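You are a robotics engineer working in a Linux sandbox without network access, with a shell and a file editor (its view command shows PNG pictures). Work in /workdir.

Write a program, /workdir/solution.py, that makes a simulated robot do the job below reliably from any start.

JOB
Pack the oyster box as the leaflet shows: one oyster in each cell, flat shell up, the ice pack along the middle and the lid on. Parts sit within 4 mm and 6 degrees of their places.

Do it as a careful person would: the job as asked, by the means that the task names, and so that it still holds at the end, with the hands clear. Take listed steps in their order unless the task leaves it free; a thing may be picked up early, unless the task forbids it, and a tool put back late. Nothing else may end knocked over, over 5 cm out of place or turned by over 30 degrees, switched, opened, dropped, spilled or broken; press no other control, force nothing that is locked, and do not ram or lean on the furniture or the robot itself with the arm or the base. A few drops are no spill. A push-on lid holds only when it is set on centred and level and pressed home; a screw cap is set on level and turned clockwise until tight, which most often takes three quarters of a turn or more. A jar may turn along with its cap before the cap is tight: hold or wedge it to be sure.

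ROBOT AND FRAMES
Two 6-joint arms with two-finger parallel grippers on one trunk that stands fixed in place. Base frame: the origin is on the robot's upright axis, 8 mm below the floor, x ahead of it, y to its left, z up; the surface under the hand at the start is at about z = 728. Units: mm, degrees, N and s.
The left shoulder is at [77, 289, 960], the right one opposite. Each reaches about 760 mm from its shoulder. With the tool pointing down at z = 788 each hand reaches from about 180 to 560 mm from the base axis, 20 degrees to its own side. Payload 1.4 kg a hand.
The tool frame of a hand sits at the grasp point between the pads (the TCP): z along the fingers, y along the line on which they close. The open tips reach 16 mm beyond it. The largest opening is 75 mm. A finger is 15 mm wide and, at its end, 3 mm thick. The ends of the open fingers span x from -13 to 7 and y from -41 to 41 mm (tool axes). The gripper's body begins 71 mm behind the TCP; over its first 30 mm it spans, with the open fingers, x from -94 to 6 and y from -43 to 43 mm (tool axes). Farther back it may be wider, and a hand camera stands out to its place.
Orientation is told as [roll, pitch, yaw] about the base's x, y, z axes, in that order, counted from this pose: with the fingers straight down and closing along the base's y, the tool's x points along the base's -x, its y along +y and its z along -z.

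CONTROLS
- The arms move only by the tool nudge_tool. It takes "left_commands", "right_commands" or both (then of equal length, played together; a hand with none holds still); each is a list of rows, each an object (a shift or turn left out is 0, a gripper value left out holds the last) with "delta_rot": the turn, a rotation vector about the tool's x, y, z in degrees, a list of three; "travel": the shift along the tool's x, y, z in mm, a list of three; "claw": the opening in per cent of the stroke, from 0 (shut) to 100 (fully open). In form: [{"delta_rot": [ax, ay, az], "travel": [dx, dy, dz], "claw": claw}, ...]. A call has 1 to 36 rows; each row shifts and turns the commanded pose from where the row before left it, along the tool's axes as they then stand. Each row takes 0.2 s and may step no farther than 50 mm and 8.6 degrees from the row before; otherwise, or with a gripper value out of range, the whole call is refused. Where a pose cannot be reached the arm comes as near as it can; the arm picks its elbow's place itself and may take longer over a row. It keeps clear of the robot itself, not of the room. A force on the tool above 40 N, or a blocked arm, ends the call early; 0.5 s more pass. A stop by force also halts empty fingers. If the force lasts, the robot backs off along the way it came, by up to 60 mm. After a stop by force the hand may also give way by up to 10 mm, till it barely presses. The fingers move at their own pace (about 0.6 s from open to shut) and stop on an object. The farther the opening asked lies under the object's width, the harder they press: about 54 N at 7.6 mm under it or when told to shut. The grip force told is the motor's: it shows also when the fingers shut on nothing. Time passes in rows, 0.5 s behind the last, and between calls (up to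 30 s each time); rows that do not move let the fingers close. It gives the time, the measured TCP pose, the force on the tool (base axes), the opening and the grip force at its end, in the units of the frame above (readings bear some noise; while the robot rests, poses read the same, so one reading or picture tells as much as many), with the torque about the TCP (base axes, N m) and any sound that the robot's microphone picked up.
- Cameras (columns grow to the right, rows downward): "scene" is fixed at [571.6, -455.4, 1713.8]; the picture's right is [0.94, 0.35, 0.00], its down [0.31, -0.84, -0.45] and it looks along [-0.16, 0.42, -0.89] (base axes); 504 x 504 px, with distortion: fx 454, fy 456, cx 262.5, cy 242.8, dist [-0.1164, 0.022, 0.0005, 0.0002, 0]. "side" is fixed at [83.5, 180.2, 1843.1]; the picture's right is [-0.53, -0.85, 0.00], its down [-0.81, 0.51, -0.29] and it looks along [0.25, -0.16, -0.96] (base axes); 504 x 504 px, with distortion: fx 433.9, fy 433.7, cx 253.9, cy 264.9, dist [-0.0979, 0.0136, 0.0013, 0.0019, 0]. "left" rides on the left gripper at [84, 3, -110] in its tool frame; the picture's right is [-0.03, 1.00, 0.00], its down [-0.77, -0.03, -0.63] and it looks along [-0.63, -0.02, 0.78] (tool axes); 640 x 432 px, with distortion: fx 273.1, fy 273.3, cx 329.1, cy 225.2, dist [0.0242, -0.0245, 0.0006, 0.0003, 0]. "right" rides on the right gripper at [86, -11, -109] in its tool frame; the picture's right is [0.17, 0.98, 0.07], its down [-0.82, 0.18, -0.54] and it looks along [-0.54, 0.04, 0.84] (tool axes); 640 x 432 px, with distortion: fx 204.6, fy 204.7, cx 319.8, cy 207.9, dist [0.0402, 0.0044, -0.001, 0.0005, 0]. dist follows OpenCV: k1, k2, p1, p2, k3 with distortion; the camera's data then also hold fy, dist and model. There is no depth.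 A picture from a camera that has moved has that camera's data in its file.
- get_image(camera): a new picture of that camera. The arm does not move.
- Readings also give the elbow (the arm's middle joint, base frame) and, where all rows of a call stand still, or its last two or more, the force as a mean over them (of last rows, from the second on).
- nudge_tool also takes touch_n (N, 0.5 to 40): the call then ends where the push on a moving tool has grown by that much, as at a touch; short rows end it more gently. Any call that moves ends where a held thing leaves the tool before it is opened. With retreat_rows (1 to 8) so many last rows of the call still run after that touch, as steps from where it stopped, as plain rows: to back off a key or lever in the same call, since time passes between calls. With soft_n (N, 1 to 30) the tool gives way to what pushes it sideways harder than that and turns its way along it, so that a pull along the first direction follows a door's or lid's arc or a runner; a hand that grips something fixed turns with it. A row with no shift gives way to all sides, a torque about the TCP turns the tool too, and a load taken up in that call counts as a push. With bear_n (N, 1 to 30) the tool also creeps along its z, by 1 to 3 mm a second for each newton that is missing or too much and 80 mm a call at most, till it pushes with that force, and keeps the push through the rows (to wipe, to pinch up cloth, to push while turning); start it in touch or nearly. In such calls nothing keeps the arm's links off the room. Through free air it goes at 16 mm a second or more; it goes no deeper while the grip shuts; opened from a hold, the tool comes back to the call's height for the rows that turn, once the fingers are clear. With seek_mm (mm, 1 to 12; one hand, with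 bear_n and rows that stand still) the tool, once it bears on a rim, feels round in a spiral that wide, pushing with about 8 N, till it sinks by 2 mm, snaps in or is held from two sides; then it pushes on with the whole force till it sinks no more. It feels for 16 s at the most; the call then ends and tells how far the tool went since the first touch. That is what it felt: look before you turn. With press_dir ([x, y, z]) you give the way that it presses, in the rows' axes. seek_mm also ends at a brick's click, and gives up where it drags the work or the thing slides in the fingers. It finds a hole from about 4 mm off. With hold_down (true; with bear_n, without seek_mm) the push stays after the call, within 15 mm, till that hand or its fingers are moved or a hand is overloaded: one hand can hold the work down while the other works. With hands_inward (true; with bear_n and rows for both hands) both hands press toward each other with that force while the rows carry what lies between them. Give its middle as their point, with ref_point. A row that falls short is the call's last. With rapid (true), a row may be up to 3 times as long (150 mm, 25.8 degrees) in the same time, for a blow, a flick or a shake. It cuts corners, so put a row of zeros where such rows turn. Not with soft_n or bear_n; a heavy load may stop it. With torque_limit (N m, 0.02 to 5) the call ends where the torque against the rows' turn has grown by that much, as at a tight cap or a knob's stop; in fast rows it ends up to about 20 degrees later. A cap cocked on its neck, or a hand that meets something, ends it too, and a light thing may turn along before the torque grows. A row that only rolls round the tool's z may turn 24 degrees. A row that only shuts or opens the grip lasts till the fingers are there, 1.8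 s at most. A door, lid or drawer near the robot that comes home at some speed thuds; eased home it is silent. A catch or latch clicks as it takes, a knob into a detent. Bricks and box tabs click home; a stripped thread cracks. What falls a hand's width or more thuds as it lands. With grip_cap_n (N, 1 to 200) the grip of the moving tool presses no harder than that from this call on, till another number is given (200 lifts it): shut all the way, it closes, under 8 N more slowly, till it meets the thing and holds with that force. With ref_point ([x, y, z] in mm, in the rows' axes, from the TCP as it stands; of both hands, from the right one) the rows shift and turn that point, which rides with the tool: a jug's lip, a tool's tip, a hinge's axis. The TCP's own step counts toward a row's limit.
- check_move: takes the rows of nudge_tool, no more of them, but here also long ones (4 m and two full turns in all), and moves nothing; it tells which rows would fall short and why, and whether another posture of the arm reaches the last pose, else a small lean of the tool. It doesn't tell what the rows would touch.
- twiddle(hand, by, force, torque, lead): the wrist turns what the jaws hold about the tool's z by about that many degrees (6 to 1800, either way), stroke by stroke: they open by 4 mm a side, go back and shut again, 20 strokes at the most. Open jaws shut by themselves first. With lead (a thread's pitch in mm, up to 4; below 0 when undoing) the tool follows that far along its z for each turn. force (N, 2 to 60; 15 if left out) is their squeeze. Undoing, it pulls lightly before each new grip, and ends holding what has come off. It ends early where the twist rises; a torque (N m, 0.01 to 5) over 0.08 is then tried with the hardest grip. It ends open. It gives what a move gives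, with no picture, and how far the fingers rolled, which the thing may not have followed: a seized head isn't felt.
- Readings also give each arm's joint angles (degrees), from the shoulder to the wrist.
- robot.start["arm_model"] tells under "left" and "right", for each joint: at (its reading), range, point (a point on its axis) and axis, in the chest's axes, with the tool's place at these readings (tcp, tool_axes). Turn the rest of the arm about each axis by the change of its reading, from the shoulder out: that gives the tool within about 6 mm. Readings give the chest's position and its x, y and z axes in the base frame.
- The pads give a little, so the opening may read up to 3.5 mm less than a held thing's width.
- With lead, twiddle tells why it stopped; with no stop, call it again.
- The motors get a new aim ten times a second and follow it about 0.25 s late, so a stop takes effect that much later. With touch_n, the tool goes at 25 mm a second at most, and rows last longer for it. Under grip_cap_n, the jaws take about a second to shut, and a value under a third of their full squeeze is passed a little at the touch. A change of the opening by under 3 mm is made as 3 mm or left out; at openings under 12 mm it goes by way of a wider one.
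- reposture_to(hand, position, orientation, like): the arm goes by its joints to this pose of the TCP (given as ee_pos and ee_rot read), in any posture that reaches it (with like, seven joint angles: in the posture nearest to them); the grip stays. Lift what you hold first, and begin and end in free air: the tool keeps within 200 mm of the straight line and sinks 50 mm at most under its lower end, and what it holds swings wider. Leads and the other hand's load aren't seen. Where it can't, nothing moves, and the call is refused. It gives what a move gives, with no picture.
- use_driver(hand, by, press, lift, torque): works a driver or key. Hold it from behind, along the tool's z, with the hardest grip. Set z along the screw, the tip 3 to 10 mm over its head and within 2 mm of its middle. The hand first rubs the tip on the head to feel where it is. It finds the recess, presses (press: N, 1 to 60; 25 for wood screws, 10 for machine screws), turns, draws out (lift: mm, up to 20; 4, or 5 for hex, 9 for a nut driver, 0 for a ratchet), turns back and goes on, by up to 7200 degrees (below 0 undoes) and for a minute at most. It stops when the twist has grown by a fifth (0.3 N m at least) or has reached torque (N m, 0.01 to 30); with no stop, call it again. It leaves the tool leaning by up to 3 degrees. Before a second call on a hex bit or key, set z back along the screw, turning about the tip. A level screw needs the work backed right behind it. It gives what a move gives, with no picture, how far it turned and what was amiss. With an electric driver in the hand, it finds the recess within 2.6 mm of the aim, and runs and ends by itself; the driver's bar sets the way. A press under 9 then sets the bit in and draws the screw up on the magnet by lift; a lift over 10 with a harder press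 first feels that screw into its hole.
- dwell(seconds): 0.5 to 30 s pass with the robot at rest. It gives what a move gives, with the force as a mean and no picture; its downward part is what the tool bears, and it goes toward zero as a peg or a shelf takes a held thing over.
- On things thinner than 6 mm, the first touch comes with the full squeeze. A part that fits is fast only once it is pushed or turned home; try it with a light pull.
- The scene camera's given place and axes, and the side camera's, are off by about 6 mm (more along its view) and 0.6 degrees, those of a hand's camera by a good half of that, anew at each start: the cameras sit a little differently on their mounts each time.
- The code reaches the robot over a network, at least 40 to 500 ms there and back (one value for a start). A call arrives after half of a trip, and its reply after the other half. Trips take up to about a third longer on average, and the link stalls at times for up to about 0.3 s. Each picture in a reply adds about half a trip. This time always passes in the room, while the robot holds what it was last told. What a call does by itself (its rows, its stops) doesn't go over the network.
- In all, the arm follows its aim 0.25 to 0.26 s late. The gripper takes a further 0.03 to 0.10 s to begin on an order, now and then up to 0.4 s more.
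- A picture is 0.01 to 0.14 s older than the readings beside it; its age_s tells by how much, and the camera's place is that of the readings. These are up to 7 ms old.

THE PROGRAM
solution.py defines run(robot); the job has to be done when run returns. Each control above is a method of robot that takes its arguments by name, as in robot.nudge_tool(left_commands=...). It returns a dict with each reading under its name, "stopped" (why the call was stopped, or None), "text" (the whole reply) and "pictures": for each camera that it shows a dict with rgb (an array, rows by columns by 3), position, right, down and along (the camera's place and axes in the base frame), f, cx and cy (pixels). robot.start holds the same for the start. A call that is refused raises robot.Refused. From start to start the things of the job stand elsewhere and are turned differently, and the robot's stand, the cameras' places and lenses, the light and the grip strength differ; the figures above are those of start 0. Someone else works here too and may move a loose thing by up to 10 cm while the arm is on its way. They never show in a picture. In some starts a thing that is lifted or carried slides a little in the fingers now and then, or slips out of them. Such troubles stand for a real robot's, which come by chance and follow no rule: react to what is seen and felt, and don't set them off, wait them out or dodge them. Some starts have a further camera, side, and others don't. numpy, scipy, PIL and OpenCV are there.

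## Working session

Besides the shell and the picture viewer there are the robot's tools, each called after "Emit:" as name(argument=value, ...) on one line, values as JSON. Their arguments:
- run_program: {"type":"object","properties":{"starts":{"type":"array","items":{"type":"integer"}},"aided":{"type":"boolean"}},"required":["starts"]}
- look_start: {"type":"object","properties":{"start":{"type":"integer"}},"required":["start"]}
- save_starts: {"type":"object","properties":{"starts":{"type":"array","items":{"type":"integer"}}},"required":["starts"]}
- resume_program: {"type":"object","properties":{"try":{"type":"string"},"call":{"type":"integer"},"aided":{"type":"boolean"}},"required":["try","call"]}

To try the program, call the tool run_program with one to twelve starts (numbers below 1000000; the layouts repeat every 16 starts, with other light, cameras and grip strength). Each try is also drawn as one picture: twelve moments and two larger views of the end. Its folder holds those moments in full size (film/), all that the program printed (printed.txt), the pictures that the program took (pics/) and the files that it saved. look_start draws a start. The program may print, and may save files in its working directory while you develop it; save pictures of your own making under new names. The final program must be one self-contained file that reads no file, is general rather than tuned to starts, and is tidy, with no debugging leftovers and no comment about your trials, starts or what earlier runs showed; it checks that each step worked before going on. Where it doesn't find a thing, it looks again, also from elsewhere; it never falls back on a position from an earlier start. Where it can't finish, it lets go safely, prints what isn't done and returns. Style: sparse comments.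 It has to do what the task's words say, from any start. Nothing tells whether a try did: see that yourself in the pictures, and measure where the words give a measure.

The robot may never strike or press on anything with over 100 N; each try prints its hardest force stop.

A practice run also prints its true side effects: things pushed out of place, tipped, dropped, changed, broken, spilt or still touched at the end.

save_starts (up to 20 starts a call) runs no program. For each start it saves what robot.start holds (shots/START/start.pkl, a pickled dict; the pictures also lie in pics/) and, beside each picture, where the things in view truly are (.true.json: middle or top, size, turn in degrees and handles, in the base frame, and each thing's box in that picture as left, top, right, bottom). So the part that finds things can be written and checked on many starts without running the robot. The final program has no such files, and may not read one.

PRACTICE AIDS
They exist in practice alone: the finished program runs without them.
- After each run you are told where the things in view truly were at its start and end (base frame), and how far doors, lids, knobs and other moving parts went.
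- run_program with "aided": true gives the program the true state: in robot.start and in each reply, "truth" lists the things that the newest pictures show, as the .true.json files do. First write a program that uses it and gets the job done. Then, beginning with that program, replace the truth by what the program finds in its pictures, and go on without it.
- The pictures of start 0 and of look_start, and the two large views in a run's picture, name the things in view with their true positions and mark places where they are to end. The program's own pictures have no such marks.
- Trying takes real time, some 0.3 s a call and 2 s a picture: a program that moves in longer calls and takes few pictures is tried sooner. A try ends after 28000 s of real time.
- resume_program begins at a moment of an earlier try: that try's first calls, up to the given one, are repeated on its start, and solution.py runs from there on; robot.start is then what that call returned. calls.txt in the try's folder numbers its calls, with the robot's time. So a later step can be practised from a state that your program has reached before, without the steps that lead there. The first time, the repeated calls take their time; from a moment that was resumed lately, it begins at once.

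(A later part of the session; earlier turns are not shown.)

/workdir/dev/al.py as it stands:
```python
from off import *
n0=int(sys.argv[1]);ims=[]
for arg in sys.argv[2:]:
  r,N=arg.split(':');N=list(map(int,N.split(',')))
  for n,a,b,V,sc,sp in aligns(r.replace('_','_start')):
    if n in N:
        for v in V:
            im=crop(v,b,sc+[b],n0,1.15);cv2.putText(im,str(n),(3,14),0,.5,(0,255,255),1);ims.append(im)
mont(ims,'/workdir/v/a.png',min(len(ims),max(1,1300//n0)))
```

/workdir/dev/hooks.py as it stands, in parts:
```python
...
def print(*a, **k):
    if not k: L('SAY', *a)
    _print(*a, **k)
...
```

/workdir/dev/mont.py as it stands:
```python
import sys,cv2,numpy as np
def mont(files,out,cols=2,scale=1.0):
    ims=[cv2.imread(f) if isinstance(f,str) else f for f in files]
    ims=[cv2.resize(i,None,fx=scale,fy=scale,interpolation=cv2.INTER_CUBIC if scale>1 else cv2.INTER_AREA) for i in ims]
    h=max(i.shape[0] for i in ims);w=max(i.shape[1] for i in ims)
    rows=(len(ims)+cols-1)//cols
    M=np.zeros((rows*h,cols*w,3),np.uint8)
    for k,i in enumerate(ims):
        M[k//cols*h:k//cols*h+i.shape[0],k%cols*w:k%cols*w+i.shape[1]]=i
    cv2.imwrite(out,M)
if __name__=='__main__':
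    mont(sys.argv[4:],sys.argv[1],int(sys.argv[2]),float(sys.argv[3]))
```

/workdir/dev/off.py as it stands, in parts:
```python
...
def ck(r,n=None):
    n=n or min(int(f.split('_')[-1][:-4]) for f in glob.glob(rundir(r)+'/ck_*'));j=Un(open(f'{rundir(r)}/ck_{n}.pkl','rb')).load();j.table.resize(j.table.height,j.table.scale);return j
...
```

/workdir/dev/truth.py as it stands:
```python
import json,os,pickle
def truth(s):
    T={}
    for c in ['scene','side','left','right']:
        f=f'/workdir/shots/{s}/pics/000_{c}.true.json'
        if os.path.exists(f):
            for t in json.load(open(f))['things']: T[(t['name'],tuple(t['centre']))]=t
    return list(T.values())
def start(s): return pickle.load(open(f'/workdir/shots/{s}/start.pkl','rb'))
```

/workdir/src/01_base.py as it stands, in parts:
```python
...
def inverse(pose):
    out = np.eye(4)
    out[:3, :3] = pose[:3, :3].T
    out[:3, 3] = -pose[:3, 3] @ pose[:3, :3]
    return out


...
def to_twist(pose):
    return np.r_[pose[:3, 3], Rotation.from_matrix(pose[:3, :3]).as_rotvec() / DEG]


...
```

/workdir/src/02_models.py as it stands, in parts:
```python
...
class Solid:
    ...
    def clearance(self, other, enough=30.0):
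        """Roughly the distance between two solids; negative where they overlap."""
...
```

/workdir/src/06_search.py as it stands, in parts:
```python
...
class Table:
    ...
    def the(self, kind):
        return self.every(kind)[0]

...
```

View /workdir/v/a.png

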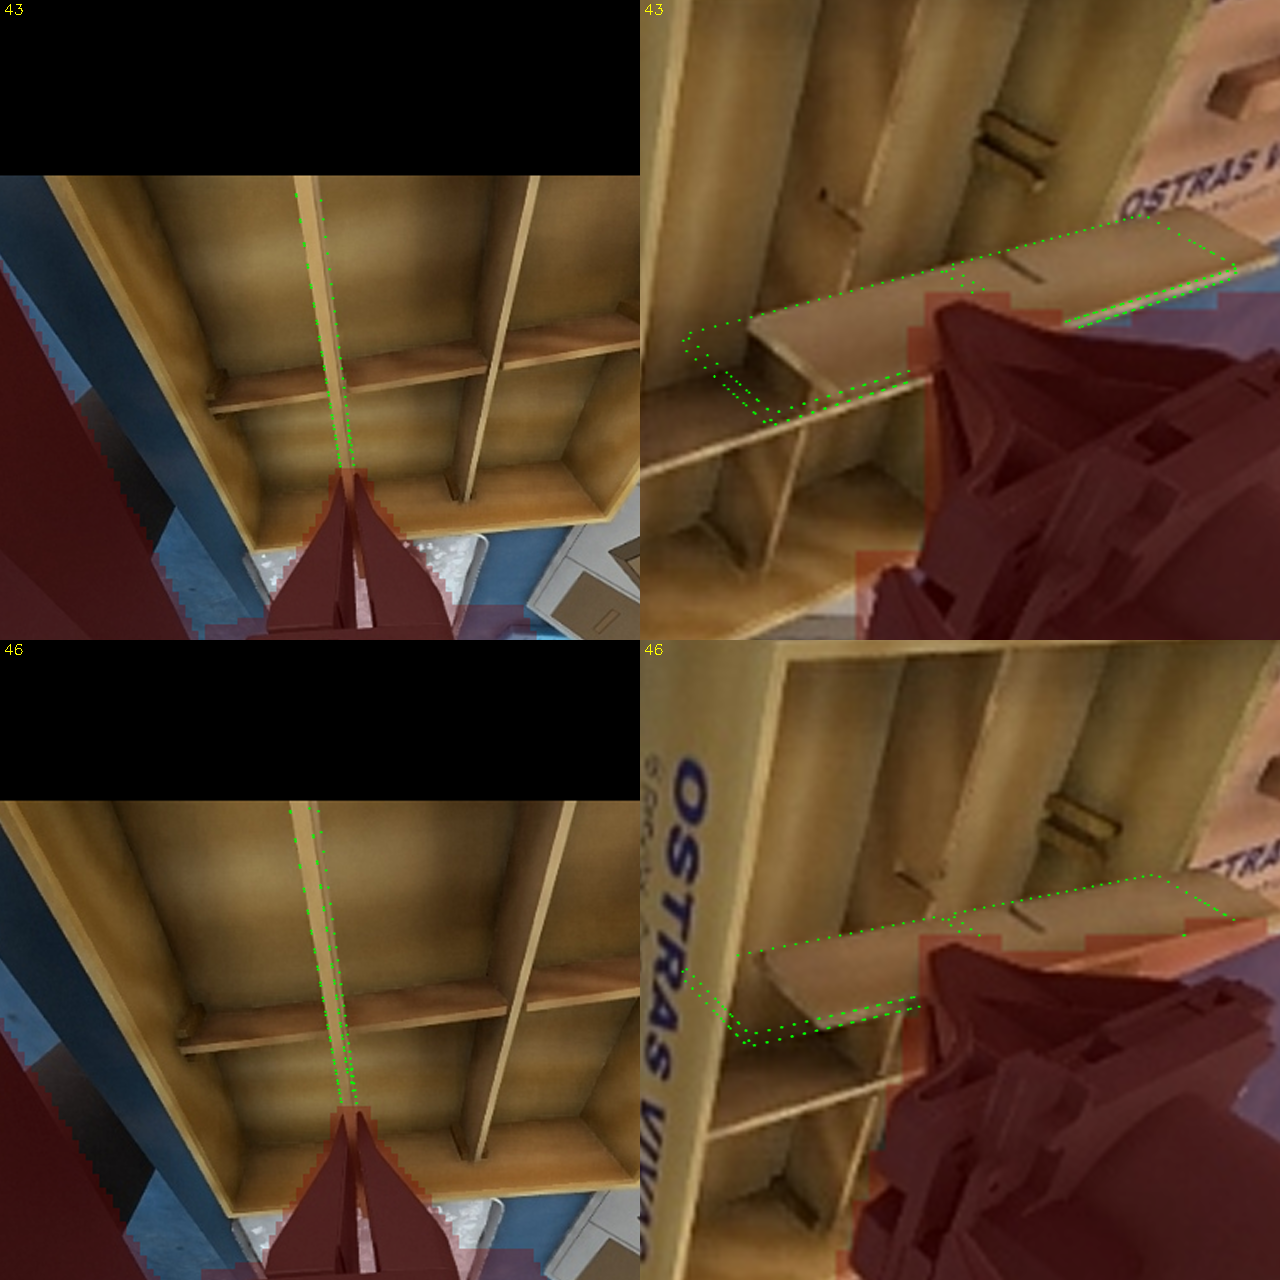

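```bash
cd /workdir/dev; export OMP_NUM_THREADS=1 OPENBLAS_NUM_THREADS=1; head -12 ../runs/037_start79/out.txt | cut -c1-150; python3 al.py 430 037_79:1,18,19,39,41,22; cat ../src/06_search.py
```

```text
80 t235 ck
80 t235  GRIP left long divider [389. 577. 721.] x0 p0 r0 to [329. 238. 720.]
83 t277   align#1 long divider 0.99 176 [ 0.4  0.3  0.  -0.   0.  -0. ]
84 t279   steer [0.4 0.3 18.6|0.0 -0.0 -0.2] -> [-0.0 -1.0 -0.8|-0.0 0.2 0.3]
85 t279   align#2 long divider 0.99 346 [-2.2 -0.1  0.1 -0.  -0.   0. ]
86 t282   steer [-0.6 -3.2 -0.9|-0.1 0.1 0.1] -> [0.2 -0.6 -0.7|0.2 0.6 -0.1]
87 t284   steer [0.2 -0.6 21.3|0.2 0.6 -0.1] -> [-0.7 -0.3 -0.7|0.6 0.6 -0.1]
88 t286   gap 0.0 -> 2.9 F 58
89 t288  steer [-0.4 0.2 -29.9|0.6 0.5 -0.1] -> [2.7 1.1 2.7|0.8 -0.2 -0.0]
89 t288  PUT long divider
94 t303   align#3 box 0.93 443 [-1.7  0.1  0.1  0.4 -0.2 -0.1]
94 t303   align#4 long divider 0.93 287 [ 1.8  0.1 -0.9 -0.2 -0.3  0.1]


# ---------------------------------------------------------------- finding things

WORK_AREA = (0, -520), (950, 800)


def covers(corners, points, margin=0.0):
    """Whether the points lie, seen from above, this far within the hull of the corners."""
    sides = ConvexHull(corners[:, :2]).equations
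    return np.max(points[..., :2] @ sides[:, :2].T + sides[:, 2], -1) < -margin


def outlines(corners, poses):
    """Points round the hull of the corners as seen from above, for each of these poses."""
    ring = corners[ConvexHull(corners[:, :2]).vertices]
    points = np.vstack([np.linspace(a, b, int(np.linalg.norm(b - a) / 18) + 1, endpoint=False)
                        for a, b in zip(ring, np.roll(ring, 1, 0))])
    return points @ np.swapaxes(poses[..., :3, :3], -1, -2) + poses[..., None, :3, 3]


class Area:
    """A grid over a piece of the table."""

    def __init__(self, low, high, step=3.0):
        self.low, self.step = np.array(low[:2], float), step
        self.grid = np.dstack(np.meshgrid(*[np.arange(a, b, step) for a, b in zip(low[:2], high)], indexing="ij"))

    def colours(self, views, kind, height, screens=(), beyond=0.0):
        """How well each point at this height looks like the kind from all sides; NaN where it is not seen."""
        points = np.c_[self.grid.reshape(-1, 2), np.full(self.grid.size // 2, height)]
        total, count = np.zeros((2, len(points)))
        for view in views:
            pixels = view.project(points)
            seen = view.contains(pixels)
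            seen[seen] = ~hidden(view.eye, points[seen] + beyond * (points[seen] - view.eye), [*screens, TRUNK])
            total[seen] += (0.1 + 0.9 * likeness(kind, sample(view.rgb, pixels[seen]))) ** -0.5
            count += seen
        return np.where(count > 0, (count / np.maximum(total, 1)) ** 2, np.nan).reshape(self.grid.shape[:2])

    def likely_poses(self, part, views, scene, count):
        """Poses, as high and as tilted as the part's own, at which its footprint suits the colours best."""
        start = shift(*-part.middle[:2]) @ part.pose
        corners = apply(start, part.shape.corners)
        radii = np.linalg.norm(corners[:, :2], axis=1)
        height = corners[np.argmax(radii + 0.01 * corners[:, 2]), 2] - 2
        colours = self.colours(views, part.aspect, height, scene, 0.5 if "divider" in part.kind else 0)
        colours = np.nan_to_num(colours - 0.5, nan=-0.25).astype(np.float32)
        half = int((radii.max() + 16) / self.step)
        cells = (np.indices((2 * half + 1,) * 2).transpose(1, 2, 0) - half) * self.step
        best, best_yaw = np.full(colours.shape, -1.0), np.zeros(colours.shape)
        for yaw in np.arange(0, 360 if part.kind == "oyster" else 180, 1.5 * self.step / radii.max() / DEG):
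            sides = ConvexHull(apply(turn_z(yaw), corners)[:, :2]).equations
            distance = np.max(cells @ sides[:, :2].T + sides[:, 2], -1)
            inside, around = (distance < 0) & (distance > -20), (distance > 3) & (distance < 13)
            score = cv2.filter2D(colours, -1, inside / inside.sum() - 0.7 * around / around.sum(), borderType=0)
            best, best_yaw = np.maximum(score, best), np.where(score > best, yaw, best_yaw)
        poses = []
        for _ in range(count):
            cell = np.unravel_index(best.argmax(), best.shape)
            poses.append(shift(*self.grid[cell]) @ turn_z(best_yaw[cell]) @ start)
            away = (self.grid - self.grid[cell]) @ turn_z(best_yaw[cell])[:2, :2]
            best[np.all(np.abs(away) < np.maximum(0.3 * np.ptp(corners[:, :2], axis=0), 12), -1)] = -1
        return poses


def fit_twin(part, pose, views, scene, spread, tries, riders=()):
    """A twin of the part, fitted from this pose on, and its fit."""
    twin, *twins = map(copy, (part, *riders))
    twin.move(pose, twins)
    return twin, recognise(twin, views, scene, spread, tries, twins)


def fit_twice(part, pose, views, scene, spread, riders):
    """Like fit_twin, with a second, wider try in case the first one took the wrong edges."""
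    twin, fit = fit_twin(part, pose, views, scene, spread, 150, riders)
    if fit.share < 0.9:
        second = fit_twin(part, twin.pose, views, scene, np.multiply(spread, level(1.5, 1.5, 1.5, 1, 1)), 150, riders)
        if merit(second[1]) > merit(fit) + 0.04:
            return second
    return twin, fit


def best_fit(part, poses, views, scene, spread, tries=24, riders=()):
    """Tries the part at each pose; gives the twin that fits best, and its fit."""
    best = part, Fit(0.0, 0.0)
    for pose in poses:
        twin, fit = fit_twin(part, pose, views, scene, spread, tries, riders)
        if merit(fit) > merit(best[1]) and not any(map(twin.overlaps, scene)):
            best = twin, fit
    return best


def merit(fit):
    return fit.share * fit.length / (fit.length + 20)


def convincing(part, fit):
    return fit.share > (0.62 if part.kind == "box" or overturned(part.pose) else 0.72) and fit.length > 25


def level(along, across, yaw, height=0.01, tilt=0.01):
    """The doubt about the pose of a thing that stands about level."""
    return along, across, height, tilt, tilt, yaw


class Table:
    """What is known of the things."""

    def __init__(self):
        self.height, self.scale, self.parts = 720.0, 1.0, []
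        self.surely_top = None

    def resize(self, height, scale):
        for part in self.parts:
            part.pose = raised(part.pose, height - self.height)
            part.resize(scale)
        self.height, self.scale = height, scale

    def new(self, kind, height=0.0):
        part = Part(kind, self.scale, shift(z=self.height + height))
        if kind == "ice pack":
            part.shadow_top = self.height + 8
        return part

    def every(self, kind):
        return [part for part in self.parts if kind in part.kind]

    def the(self, kind):
        return self.every(kind)[0]

    def without(self, *parts):
        return [part for part in self.parts if part not in parts]

    def riders(self, holder):
        """The things that stand in the box or in the block."""
        top = {"box": RIM - 4, "block": BLOCK_PLATE + 6}.get(holder.kind, -np.inf) * self.scale
        return [part for part in self.without(holder)
                if part.pose[2, 3] - holder.pose[2, 3] < top and covers(holder.corners, part.middle)]

    def floor(self, points):
        """The height of the level surface beneath each point."""
        floors = {"box": FLOOR * self.scale, "block": BLOCK_PLATE * self.scale, "pan": ICE_LEVEL,
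                  "lid": LID_TOP * self.scale}
        return self.height + np.max([floors.get(part.kind, 0) * covers(part.corners, points) for part in self.parts], 0)

    def set_down(self, part, pose):
        """The pose in which the part comes to rest on whatever lies beneath it there."""
        pose = levelled(pose, 0)
        foot = outlines(part.shape.corners[part.shape.corners[:, 2] < 9], pose)
        foot[:, 2] = self.floor(foot)
        edges = np.vstack([apply(other.pose, other.shape.surface) for other in self.parts if other.kind != "leaflet"])
        planes = ConvexHull(np.vstack([foot, edges[covers(foot, edges, 3)], pose[:3, 3]])).equations
        planes = planes[planes[:, 2] > 0.01]
        heights = -(planes[:, :2] @ pose[:2, 3] + planes[:, 3]) / planes[:, 2]
        tilt = np.cross(UP, planes[heights.argmin(), :3]) / DEG
        return from_twist([*pose[:2, 3], heights.min(), *tilt]) @ turn_z(yaw_of(pose))

    def lacking(self, *parts):
        rest = copy(self)
        rest.parts = self.without(*parts)
        return rest

    def search(self, part, riders, views):
        """Looks for a part around where it was last; gives the twin that fits best, and its fit."""
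        def evidence(found):
            twin, fit = found
            return merit(support([twin], views, rest.parts)) + 0.2 * max(0, fit.share - 1)

        rest = self.lacking(part, *riders)
        twin, fit = upright = rest.search_lying(part, np.eye(4), riders, views)
        if not part.pattern or fit.share > 1 and (covers(self.the("box").corners, twin.middle) or evidence(upright) > 0.8):
            return upright
        attitudes = on_flat_shell(self.scale), on_side(self.scale, 1), on_side(self.scale, -1)
        return max(upright, *[rest.search_lying(part, attitude, riders, views) for attitude in attitudes], key=evidence)

    def search_lying(self, part, attitude, riders, views):
        """Looks for a part that lies in this attitude, flat or propped on something."""
        area, yaw = Area(part.middle - 200, part.middle + 200), 400 / part.shape.radius
        poses = [pose @ inverse(attitude) for height in (FLOOR, DIVIDER_TOP)
                 for pose in area.likely_poses(part.at(raised(attitude, self.height + height)), views, self.parts, 4)]
        if part.kind == "oyster":
            poses = [pose @ turn_z(angle) for pose in poses for angle in (-15, 15, 165, 195)]
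        else:
            poses = [pose @ turn_z(180 * (pose[:3, 0] @ part.pose[:3, 0] < 0)) for pose in poses]
        flat = [levelled(pose, self.floor(pose[:3, 3])) @ attitude for pose in poses]
        rough = best_fit(part, [part.pose] + flat, views, self.parts, level(5, 5, yaw), 40, riders)[0]
        best = fit_twice(part, rough.pose, views, self.parts, level(4, 4, yaw / 2), riders)
        if part.kind not in ("oyster", "ice pack", "lid") or lies_on_side(attitude):
            return best
        poses += [part.pose, best[0].pose]
        for doubt in level(9, 9, 1.5 * yaw, 5, yaw), level(3, 3, yaw / 2, 2, yaw / 2):
            twin, fit = best_fit(part, [self.set_down(part, pose) @ attitude for pose in poses], views, self.parts, doubt, 150)
            poses = [twin.pose @ inverse(attitude)]
        trusted = fit.share > 1 or not part.pattern or overturned(twin.pose)
        return (twin, fit) if trusted and merit(fit) > merit(best[1]) + 0.03 else best

    def add(self, part, fit):
        if merit(fit) < 0.55:
            raise Trouble(f"the {part.kind} was not found")
        self.parts.append(part)

    def find_lid(self, views):
        """The lid also tells the table's height and the size of the things."""
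        found = []
        for self.scale in np.arange(0.91, 1.08, 0.02):
            lid = self.new("lid")
            poses = Area(*WORK_AREA, 5).likely_poses(lid, views, [], 3)
            found.append((best_fit(lid, poses, views, [], level(6, 6, 2, 8, 0.5)), self.scale))
        (lid, fit), self.scale = max(found, key=lambda entry: merit(entry[0][1]))
        lid.pose = shift(*lid.pose[:3, 3]) @ turn_z(yaw_of(lid.pose))
        self.height = lid.pose[2, 3]
        self.add(lid, fit)

    def find(self, kind, views):
        part = self.new(kind)
        poses = Area(*WORK_AREA).likely_poses(part, views, self.parts, 3)
        self.add(*best_fit(part, poses, views, self.parts, level(5, 5, 2), 40))

    def find_leaflet(self, views):
        part = self.new("leaflet")
        poses = Area((450, -300), (1000, 700), 10).likely_poses(part, views, self.parts, 3)
        facing = [pose @ turn_z(180 * (pose[0, 1] < 0)) for pose in poses]
        self.add(*best_fit(part, facing, views, self.parts, level(15, 15, 4), 40))

    def find_dividers(self, views):
        """The three dividers and their block. The long one may stand beside the block."""
        group, rows = self.new("dividers", BLOCK_PLATE * self.scale), []
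        for pose, yaw in itertools.product(Area(*WORK_AREA, 5).likely_poses(group, views, self.parts, 3), (0, 180)):
            row = [Part(kind, self.scale, pose @ turn_z(yaw) @ shift(y=slot * BLOCK_PITCH * self.scale))
                   for kind, slot in (("long divider", -1), ("short divider", 0), ("short divider", 1))]
            total = 0
            for k, part in enumerate(row):
                beside_block = [part.pose @ shift(0, -12, -BLOCK_PLATE * self.scale)] * (k == 0)
                row[k], fit = best_fit(part, [part.pose] + beside_block, views, self.parts + row[:k] + row[k + 1:],
                                       level(10, 6, 3), 60)
                total += merit(fit)
            rows.append((total, row))
        row = max(rows, key=lambda entry: entry[0])[1]
        return row + [Part("block", self.scale, raised(row[1].pose, -BLOCK_PLATE * self.scale))]

    def add_dividers(self, views):
        self.parts += self.find_dividers(views)
        for part in self.parts[-4:]:
            if merit(align(part, views, self.parts, level(5, 2, 1))) < 0.55 and part.kind != "block":
                raise Trouble(f"the {part.kind} was not found")

    def find_oysters(self, views):
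        part = self.new("oyster", ICE_LEVEL)
        found = [best_fit(part, [pose @ turn_z(yaw) for yaw in (-15, 15, 165, 195)], views, self.parts, level(4, 4, 10))
                 for pose in Area(*WORK_AREA, 4).likely_poses(part, views, self.parts, 14)]
        for part, fit in sorted(found, key=lambda entry: -merit(entry[1])):
            if len(self.every("oyster")) < len(CELLS) and not any(map(part.overlaps, self.parts)):
                self.add(part, fit)
        if len(self.every("oyster")) < len(CELLS):
            raise Trouble("not all oysters were found")

    def study_oysters(self, views):
        oysters = self.every("oyster")
        for part in oysters:
            both_ways = part.pose, part.pose @ turn_z(180)
            part.pose = best_fit(part, both_ways, views, self.without(part), level(3, 2, 4))[0].pose
        pattern = Pattern(oysters, views, self.parts)
        for part in oysters:
            part.pattern = pattern

    def find_pan(self, views, points):
        """The pan is the patch of ice around these points."""
        area = Area(points.min(0) - 150, points.max(0)[:2] + 150)
        ice = area.colours(views, "ice", self.height + ICE_LEVEL, self.without(*self.every("pan"))) > 0.45
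        for part in self.parts:
            if part.kind in ("oyster", "ice pack") and abs(part.pose[2, 3] - self.height - ICE_LEVEL) < 4:
                ice |= covers(part.corners, area.grid)
        labels = cv2.connectedComponents(cv2.morphologyEx(ice.astype(np.uint8), cv2.MORPH_OPEN, np.ones((5, 5))))[1]
        counts = np.bincount(labels[covers(points, area.grid)], minlength=2)[1:]
        (x, y), (length, width), yaw = cv2.minAreaRect(area.grid[labels == 1 + counts.argmax()].astype(np.float32))
        if not 170 < min(length, width) <= max(length, width) < 340:
            raise Trouble("the ice pan was not found")
        pan = Part("pan", 1.0, shift(x, y, self.height) @ turn_z(yaw))
        pan.shape = Shape(pan_pieces(length / 2 + 7, width / 2 + 7), 8)
        self.parts = self.without(*self.every("pan")) + [pan]
```

View /workdir/v/a.png

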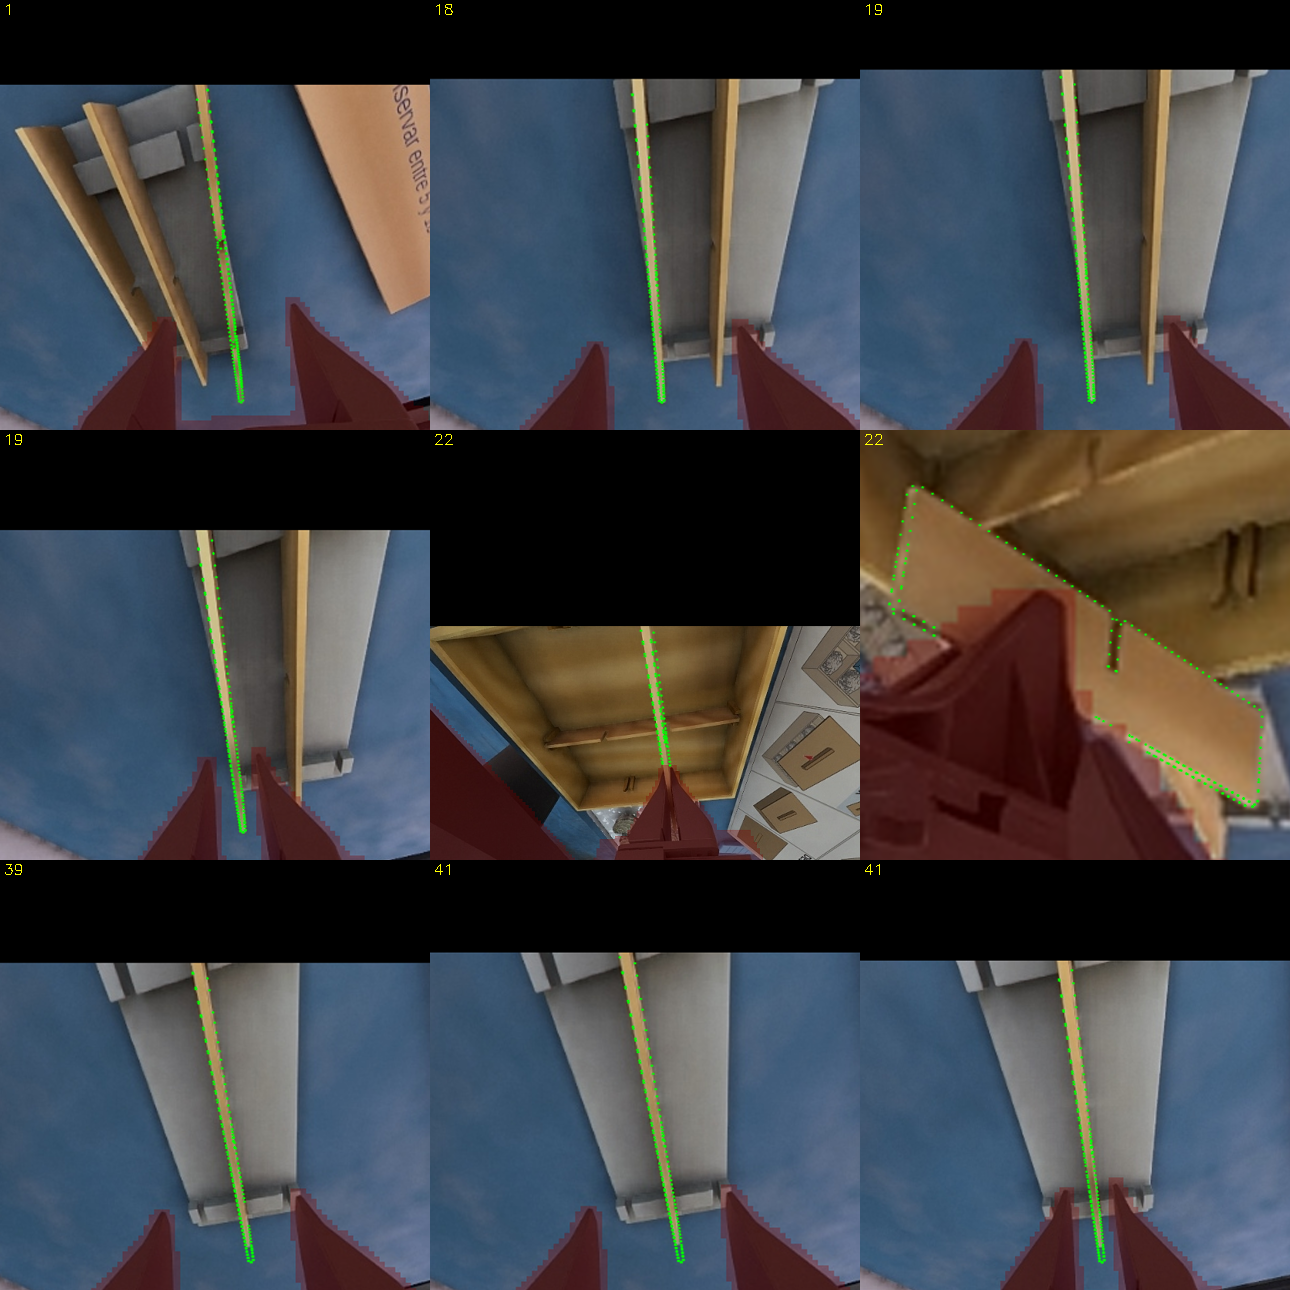

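```bash
cd /workdir/runs/037_start84; grep -n "GRIP\|SAY" out.txt | cut -c1-150; sed -n '/held thing left/,$p' out.txt | head -90 | cut -c1-150; cat ../../dev/bi.py ../../dev/off.py
```

```text
2:80 t224  GRIP left long divider [572. 465. 723.] x0 p0 r0 to [476. 128. 721.]
42:113 t335  GRIP left short divider [611. 464. 723.] x22 p5 r8 to [430. 134. 721.]
84:147 t417  GRIP left lid [424. 451. 715.] x0 p0 r0 to [400. 451. 715.]
96:161 t461  GRIP left block [611. 467. 716.] x75 p-10 r0 to [563. 431. 716.]
110:173 t485  GRIP left short divider [596. 428. 723.] x22 p5 r0 to [511. 128. 721.]
153:207 t568 GRIP left block [562. 431. 715.] x75 p-10 r0 to [609. 466. 715.]
167:221 t601  GRIP left oyster [413. -93. 726.] x-8 p-10 r-4 to [395. 197. 721.]
178:232 t628 SAY Trying again: the left arm was stopped: stopped in row 14 (left hand): the held thing left the tool; the commanded pose is now the me
189:244 t681  GRIP left oyster [374.  15. 715.] x-8 p-25 r-8 to [395. 202. 721.]
200:255 t748 SAY Trying again: the box is not where it was.
224:280 t838 SAY Trying again: the box was not found.
248:305 t927 SAY Trying again: the box was not found.
272:330 t1016 SAY Trying again: the box was not found.
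295:354 t1098 SAY Trying again: the box was not found.
318:378 t1186 SAY Trying again: the box was not found.
341:402 t1264 SAY Trying again: the box was not found.
231 t628    TEXT stopped in row 14 (left hand): the held thing left the tool; the commanded pose is now the measured one
232 t628 SAY Trying again: the left arm was stopped: stopped in row 14 (left hand): the held thing left the tool; the commanded pose is now the measur
232 t628 ck
232 t628  RECOVER oyster
233 t630   gap 5.0 -> 5.9 F 0
238 t652     align#57 box 0.91 1370 [-0.  0. -0. -0.  0.  0.]
238 t652    SEARCH box [471. 141. 715.] 0.91 1370
238 t652   LOCATED box [471. 141. 715.]
244 t681     align#58 oyster 1.94 100 [-0.  0. -0. -0. -0. -0.]
244 t681    SEARCH oyster [374.  15. 715.] 1.94 100
244 t681   LOCATED oyster [374.  15. 715.]
244 t681 ck
244 t681  GRIP left oyster [374.  15. 715.] x-8 p-25 r-8 to [395. 202. 721.]
247 t724   align#59 oyster 1.83 100 [-0.8 -0.3 -0.1 -0.   0.  -0. ]
248 t728   steer [-2.1 -3.4 45.5|-0.2 0.3 -0.1] -> [-0.3 0.9 0.6|0.7 -0.5 -0.2]
249 t728   align#60 oyster 1.83 100 [-0. -0.  0. -0.  0. -0.]
250 t731   steer [1.4 3.7 22.4|0.7 -0.5 -0.1] -> [-2.0 0.9 0.8|-0.0 0.7 -0.3]
251 t733   steer [-2.0 0.9 0.8|-0.0 0.7 -0.3] -> [-0.6 0.3 1.6|-0.0 0.3 -0.1]
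252 t739   gap 0.0 -> 56.2 F 51
253 t742  steer [2.7 1.2 -59.9|0.8 -0.8 -0.5] -> [-17.4 6.9 -15.1|1.0 4.0 0.2]
253 t742  PUT oyster
255 t748   align#61 box 0.07 653 [ 3.   0.7 -2.1 -0.1 -0.  -0.2]
255 t748   align#62 box 0.06 638 [ 0.2  4.8 -0.1  0.   0.  -0.4]
255 t748 SAY Trying again: the box is not where it was.
255 t748 ck
255 t748  RECOVER oyster
256 t750   steer [0.0 0.0 -8.9|0.0 0.0 0.0] -> [-6.9 5.2 -7.7|1.5 1.6 0.2]
260 t766     align#63 box 0.40 1176 [-3.6  0.7  0.  -0.   0.  -1.1]
260 t766     align#64 box 0.40 1178 [ 3.6  0.   0.   0.  -0.   0. ]
260 t766    SEARCH box [476. 133. 715.] 0.40 1176
264 t780     align#65 box 0.34 1394 [-3.1 -3.5 -0.  -0.  -0.  -1.1]
264 t780     align#66 box 0.35 1454 [ 1.7 10.  -0.  -0.  -0.  -3. ]
264 t780    SEARCH box [524. 237. 715.] 0.34 1394
268 t794     align#67 box 0.32 2319 [-0.7  2.3 -0.  -0.   0.  -1.6]
268 t794     align#68 box 0.34 2209 [ -3.  -13.3  -0.   -0.   -0.    1.5]
268 t794    SEARCH box [519. 232. 715.] 0.32 2319
268 t794   LOCATED box [471. 141. 715.]
272 t810     align#69 box 0.35 745 [ 0.3 -3.9 -0.   0.  -0.   1.9]
272 t810     align#70 box 0.38 735 [ 6.5  1.6 -0.   0.   0.  -3.5]
272 t810    SEARCH box [564. 220. 715.] 0.35 745
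276 t825     align#71 box 0.34 1596 [-0.1 14.7 -0.  -0.  -0.   0.4]
276 t825     align#72 box 0.35 1478 [ -0.8 -14.   -0.   -0.   -0.   -1. ]
276 t825    SEARCH box [527. 206. 715.] 0.34 1596
280 t838     align#73 box 0.35 2988 [ 2.7 -7.4  0.   0.  -0.   1.2]
280 t838     align#74 box 0.36 2896 [-6.6 -2.6 -0.  -0.  -0.  -1.5]
280 t838    SEARCH box [558. 108. 715.] 0.35 2988
280 t838   LOCATED box [471. 141. 715.]
280 t838 SAY Trying again: the box was not found.
280 t838 ck
280 t838  RECOVER oyster
281 t847   steer [-0.0 -0.0 -7.8|0.0 0.0 0.0] -> [-0.5 -1.7 -6.1|-1.0 0.1 -0.2]
285 t857     align#75 box 0.37 1144 [ 0.3  7.2 -0.  -0.   0.  -0.4]
285 t857     align#76 box 0.35 1122 [-5.8 -0.2 -0.   0.   0.   0.2]
285 t857    SEARCH box [545.  96. 715.] 0.37 1144
289 t869     align#77 box 0.33 1642 [-9.6  3.3  0.  -0.   0.  -1.3]
289 t869     align#78 box 0.33 1734 [-3.3 15.   0.   0.  -0.  -1.3]
289 t869    SEARCH box [533. 228. 715.] 0.33 1642
293 t881     align#79 box 0.34 3632 [-1.7  8.7  0.   0.  -0.  -0.5]
293 t881     align#80 box 0.32 3649 [ 3.3  3.3  0.   0.  -0.  -1.7]
293 t881    SEARCH box [498. 137. 715.] 0.34 3632
293 t881   LOCATED box [471. 141. 715.]
297 t900     align#81 box 0.33 1329 [-0.   0.1  0.   0.  -0.   0.1]
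297 t900     align#82 box 0.33 1329 [-0. -0.  0. -0. -0.  0.]
297 t900    SEARCH box [476. 133. 715.] 0.33 1329
301 t913     align#83 box 0.33 2199 [-0.   8.9 -0.   0.  -0.  -0. ]
301 t913     align#84 box 0.33 2133 [-2.3  9.3  0.  -0.  -0.   4.1]
301 t913    SEARCH box [507. 198. 715.] 0.33 2199
305 t927     align#85 box 0.38 2806 [-0.2  0.3 -0.   0.  -0.  -1.2]
305 t927     align#86 box 0.39 2841 [ 1.9 10.7  0.   0.  -0.  -1.8]
305 t927    SEARCH box [503. 229. 715.] 0.38 2806
305 t927   LOCATED box [471. 141. 715.]
305 t927 SAY Trying again: the box was not found.
305 t927 ck
305 t927  RECOVER oyster
306 t936   steer [0.0 0.0 -5.9|0.0 0.0 0.0] -> [-4.6 2.2 -4.9|0.6 1.0 -0.5]
310 t945     align#87 box 0.37 608 [ 2.4 -0.3 -0.   0.  -0.  -0.9]
310 t945     align#88 box 0.37 609 [-4.2 -1.5 -0.  -0.   0.  -0.1]
310 t945    SEARCH box [568. 221. 715.] 0.37 608
314 t956     align#89 box 0.37 1768 [-4.2  0.2  0.  -0.  -0.  -5. ]
314 t956     align#90 box 0.38 1761 [ 0.   8.5 -0.  -0.   0.  -0.1]
314 t956    SEARCH box [500. 222. 715.] 0.37 1768
318 t969     align#91 box 0.36 2709 [-0.7  5.1 -0.   0.  -0.  -2.1]
318 t969     align#92 box 0.38 2519 [-14.4   4.6  -0.   -0.   -0.   -1. ]
318 t969    SEARCH box [530. 197. 715.] 0.36 2709
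318 t969   LOCATED box [471. 141. 715.]
322 t986     align#93 box 0.37 1086 [-6.7  4.8 -0.   0.   0.  -0.2]
322 t986     align#94 box 0.41 1093 [ 2.1  1.1 -0.  -0.   0.  -3.5]
322 t986    SEARCH box [495. 140. 715.] 0.41 1093
326 t1000     align#95 box 0.32 2557 [ 5.8  0.   0.   0.  -0.   0.1]
326 t1000     align#96 box 0.31 2594 [ 1.3  1.6 -0.   0.   0.   1.2]
from off import *
import re
for d in sorted(glob.glob('/workdir/runs/'+sys.argv[1]+'_start*')):
    r=d.split('/')[-1]
    if not os.path.exists(d+'/out.txt'):continue
    L=[l for l in open(d+'/out.txt') if 'MISFIT' in l and 'ice pack' in l]
    if not L:continue
    n0=int(L[-1].split()[0]);E=[]
    rel=[l for l in open(d+'/out.txt') if 'RELEASE' in l and int(l.split()[0])<=n0][-1]
    j=ck(r,n0);bx=j.table.the('box').pose;ip=j.table.the('ice pack').pose;bel=(inverse(bx)@ip)[:2,3]*np.sign(bx[:3,0]@ip[:3,0])
    for n,T in stream(r,'truth'):
        if n>=n0-1:
            B=[t['centre'][:2] for t in T if t['name'] in('oyster box','long divider')];I=[t for t in T if t['name']=='ice pack']
            if B and I:E.append(ip[:2,:2].T@(np.array(I[0]['centre'][:2])-B[0]))
    print(r,'%.2f'%j.table.scale,j.errand.arm.side[0],'release',re.findall(r'-?[\d.]+',rel.split('[')[1])[:2],'believed',bel.round(1),'true',np.mean(E,0).round(1))
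"""offline helpers: exec all of src, load surveys"""
import glob,pickle,sys,os,time,types
for _f in sorted(glob.glob('/workdir/src/*.py')):exec(compile(open(_f).read(),_f,'exec'))
np.set_printoptions(precision=2,suppress=True,linewidth=200)
from truth import start,truth
from mont import mont
def wrap(a,p=360):return (a+p/2)%p-p/2
def survey(s):
    D,st=pickle.load(open(glob.glob(f'/workdir/runs/00[78]_start{s}/survey.pkl')[0],'rb'))
    r=types.SimpleNamespace(start=st);arms=[Arm(r,h) for h in SHOULDER];V=[]
    for d in D:
        v=View.__new__(View);v.__dict__.update(d);v.arm=arms[d['arm']=='right'];V.append(v)
    return arms,V
def draw(v,pts,sc=1,col=(0,255,0),im=None):
    if im is None:
        im=v.rgb[...,::-1].astype(np.uint8).copy();m=~v.free.repeat(4,0).repeat(4,1)[:im.shape[0],:im.shape[1]];im[m]=im[m]*.7+(0,0,40)
        im=cv2.resize(im,None,fx=sc,fy=sc,interpolation=cv2.INTER_CUBIC if sc>1 else cv2.INTER_AREA)
    if len(pts):
      px=v.project(pts)
      for p in px[np.abs(px).max(1)<2000]:cv2.circle(im,tuple(int(x) for x in((p+.5)*sc*16-8)),8,col,-1,cv2.LINE_AA,4)
    return im
def show(v,parts,sc=1):return draw(v,np.vstack([Edges(v,p,parts).points for p in parts]),sc)
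def rect(v,T,xr,yr,res):
    X,Y=np.meshgrid(np.arange(xr[0],xr[1],res),np.arange(yr[1],yr[0],-res))
    px=v.project(apply(T,np.stack([X,Y,0*X],-1)));im=sample(v.rgb,px)[...,::-1].copy();im[~v.contains(px)]=0
    return im
def crop(v,part,scene,n=240,pad=1.25,dots=True):
    px=v.project(apply(part.pose,part.shape.corners));c=(px.max(0)+px.min(0))/2;sc=n/min(np.ptp(px,axis=0).max()*pad,700)
    M=np.array([[sc,0,n/2-sc*c[0]],[0,sc,n/2-sc*c[1]]]);im=cv2.warpAffine(draw(v,[]),M,(n,n),flags=cv2.INTER_CUBIC)
    if dots:
      for p in Edges(v,part,scene).pixels:cv2.circle(im,tuple(int(x) for x in(M@[*p,1])*16),10,(0,255,0),-1,cv2.LINE_AA,4)
    return im
KIND={'oyster box':'box','cupped oyster':'oyster','box lid':'lid','divider block':'block'}
def true_parts(s):
    out={}
    for s2 in(s%16,s%16+16):
        for t in truth(s2):
            k=KIND.get(t['name'],t['name'])
            if not any(np.linalg.norm(p[:2,3]-t['centre'][:2])<8 for p in out.get(k,[])):out.setdefault(k,[]).append(shift(*t['centre'][:2],t['foot_top_z'][0])@turn_z(t['yaw']+(-90 if k=='oyster' else 0)))
            if k=='box':out['k']=(t['size'][0]+t['size'][1])/474
    return out
Solid.berth=0;Part.pattern=None;Part.shadow_top=-1
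class Un(pickle.Unpickler):
    def find_class(s,m,n):return globals()[n] if m=='sol_dev' else super().find_class(m,n)
def rundir(r):return sorted(glob.glob(f'/workdir/runs/{r}' if '_' in str(r) else f'/workdir/runs/*_start{r}'))[-1]
def ck(r,n=None):
    n=n or min(int(f.split('_')[-1][:-4]) for f in glob.glob(rundir(r)+'/ck_*'));j=Un(open(f'{rundir(r)}/ck_{n}.pkl','rb')).load();j.table.resize(j.table.height,j.table.scale);return j
def stream(r,name):
    f=open(f'{rundir(r)}/{name}.pkl','rb')
    while True:
        try:yield Un(f).load()
        except EOFError:return
def aligns(r):
    for n,k,kind,a,b,V,sc,sp in stream(r,'aligns'):
        for v in V:v.rgb=cv2.imdecode(v.rgb,1)[...,::-1].copy()
        yield n,Part(kind,k,a),Part(kind,k,b),V,[Part(x,k,p) for x,p in sc],sp
def _ss(s,d):s.__dict__.update(d);s.__dict__.setdefault('failed_grasps',())
Part.__setstate__=_ss
def tilt_of(p):return np.arccos(np.clip(p[2,2],-1,1))/DEG
```

View /workdir/runs/037_start84/film.png

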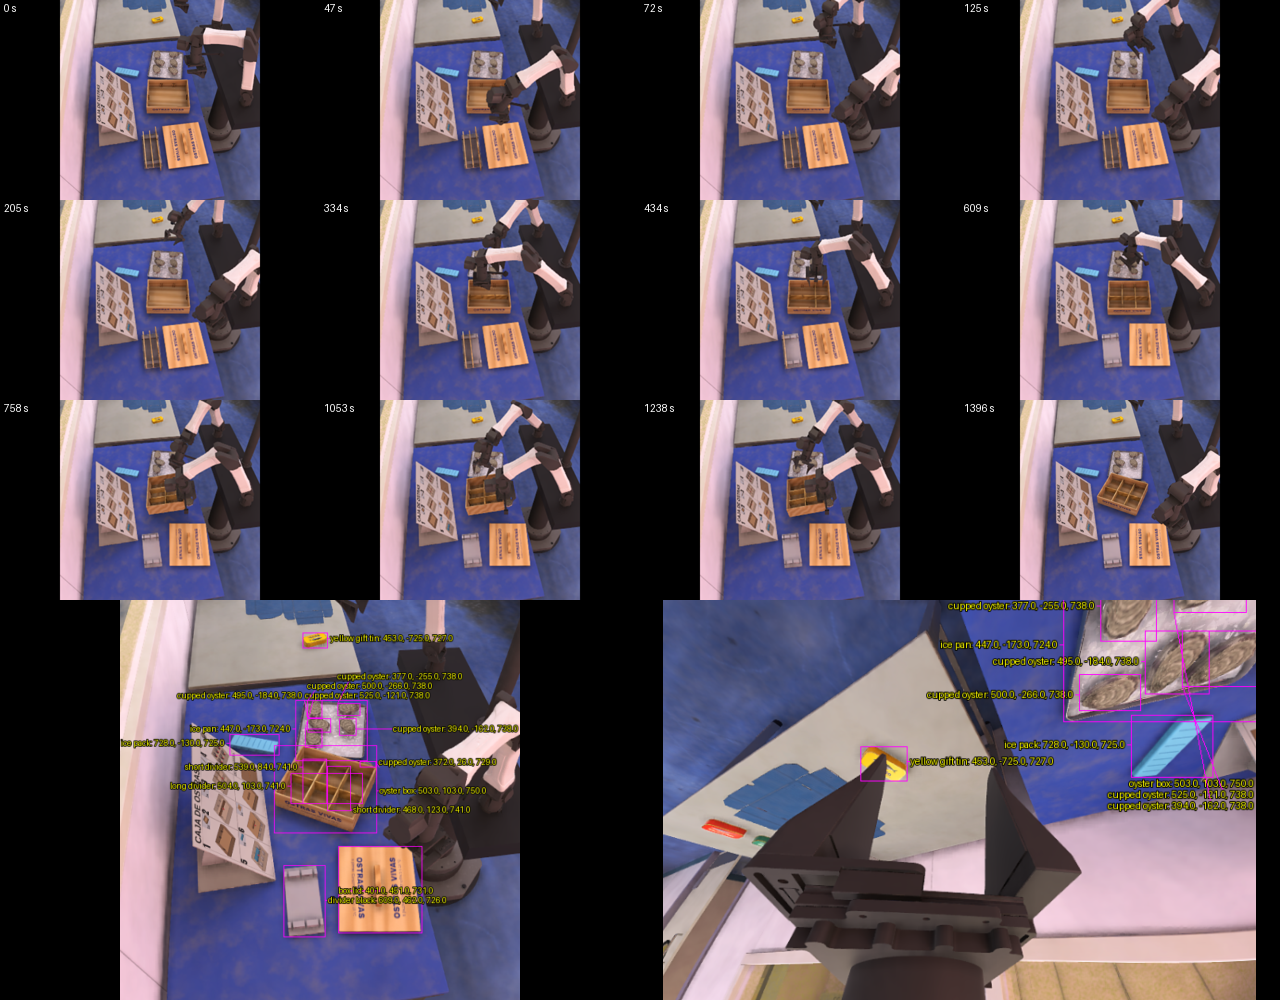

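```bash
cd /workdir/dev; export OMP_NUM_THREADS=1 OPENBLAS_NUM_THREADS=1; cat pm.py; python3 pm.py 1 037_84:247,249,255,258; python3 -c "
from off import *
j=ck('037_start84',244);print(j.table.scale,j.table.height)
b=j.table.the('box');print(to_twist(b.pose));o=j.part;print(to_twist(o.pose),to_twist(inverse(b.pose)@o.pose),o.clearance(b))
"; grep "gap 0.0" ../runs/037_start8[1247]/out.txt | awk '{print $1,$6}' | sed 's/.*start//;s/\/out.txt:[0-9]*//' | tr '\n' ';'
```

```text
import sys,glob,cv2,numpy as np
sys.path.insert(0,'/workdir/dev')
from mont import mont
sc=float(sys.argv[1]);ims=[]
for a in sys.argv[2:]:
    r,N=a.split(':')
    for n in N.split(','):
        im=cv2.resize(cv2.imread(glob.glob('/workdir/runs/%s/pics/%03d_*.png'%(r.replace('_','_start'),int(n)))[0]),None,fx=sc,fy=sc,interpolation=cv2.INTER_AREA);cv2.putText(im,n,(3,16),0,.6,(0,255,255),2);ims.append(im)
mont(ims,'/workdir/v/a.png',int(1350/(640*sc)))
0.9971782512691678 715.311007446383
[471.43 140.98 714.6    0.29   0.08 173.36]
[374.25  14.63 715.31  -0.     0.   -21.  ] [ 81.93 136.74   0.3    0.26   0.12 165.64] 0.7712687925557731
81 6.1;81 3.2;81 16.6;81 16.6;81 3.2;81 3.2;81 16.6;81 53.3;81 52.9;81 52.9;81 52.9;81 52.9;81 52.9;81 53.3;81 52.9;81 52.9;81 52.9;81 56.9;81 16.6;82 3.2;82 15.2;82 14.8;82 3.2;82 3.2;82 15.2;82 49.2;82 48.8;82 48.8;82 48.8;82 48.8;82 49.2;82 48.8;82 48.8;82 52.8;82 52.4;82 52.4;82 15.2;84 3.0;84 3.3;84 15.5;84 15.5;84 3.3;84 15.5;84 50.3;84 56.2;87 3.4;87 16.3;87 3.4;87 3.4;87 16.3;87 52.8;87 53.0;87 53.0;87 52.8;87 52.8;87 52.3;87 53.0;87 53.0;87 52.8;87 53.0;87 56.4;87 56.4;87 56.4;87 16.3;Traceback (most recent call last):
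  File "/workdir/dev/pm.py", line 8, in <module>
    im=cv2.resize(cv2.imread(glob.glob('/workdir/runs/%s/pics/%03d_*.png'%(r.replace('_','_start'),int(n)))[0]),None,fx=sc,fy=sc,interpolation=cv2.INTER_AREA);cv2.putText(im,n,(3,16),0,.6,(0,255,255),2);ims.append(im)
                             ~~~~~~~~~~~~~~~~~~~~~~~~~~~~~~~~~~~~~~~~~~~~~~~~~~~~~~~~~~~~~~~~~~~~~~~~~~~~~~^^^
IndexError: list index out of range
```

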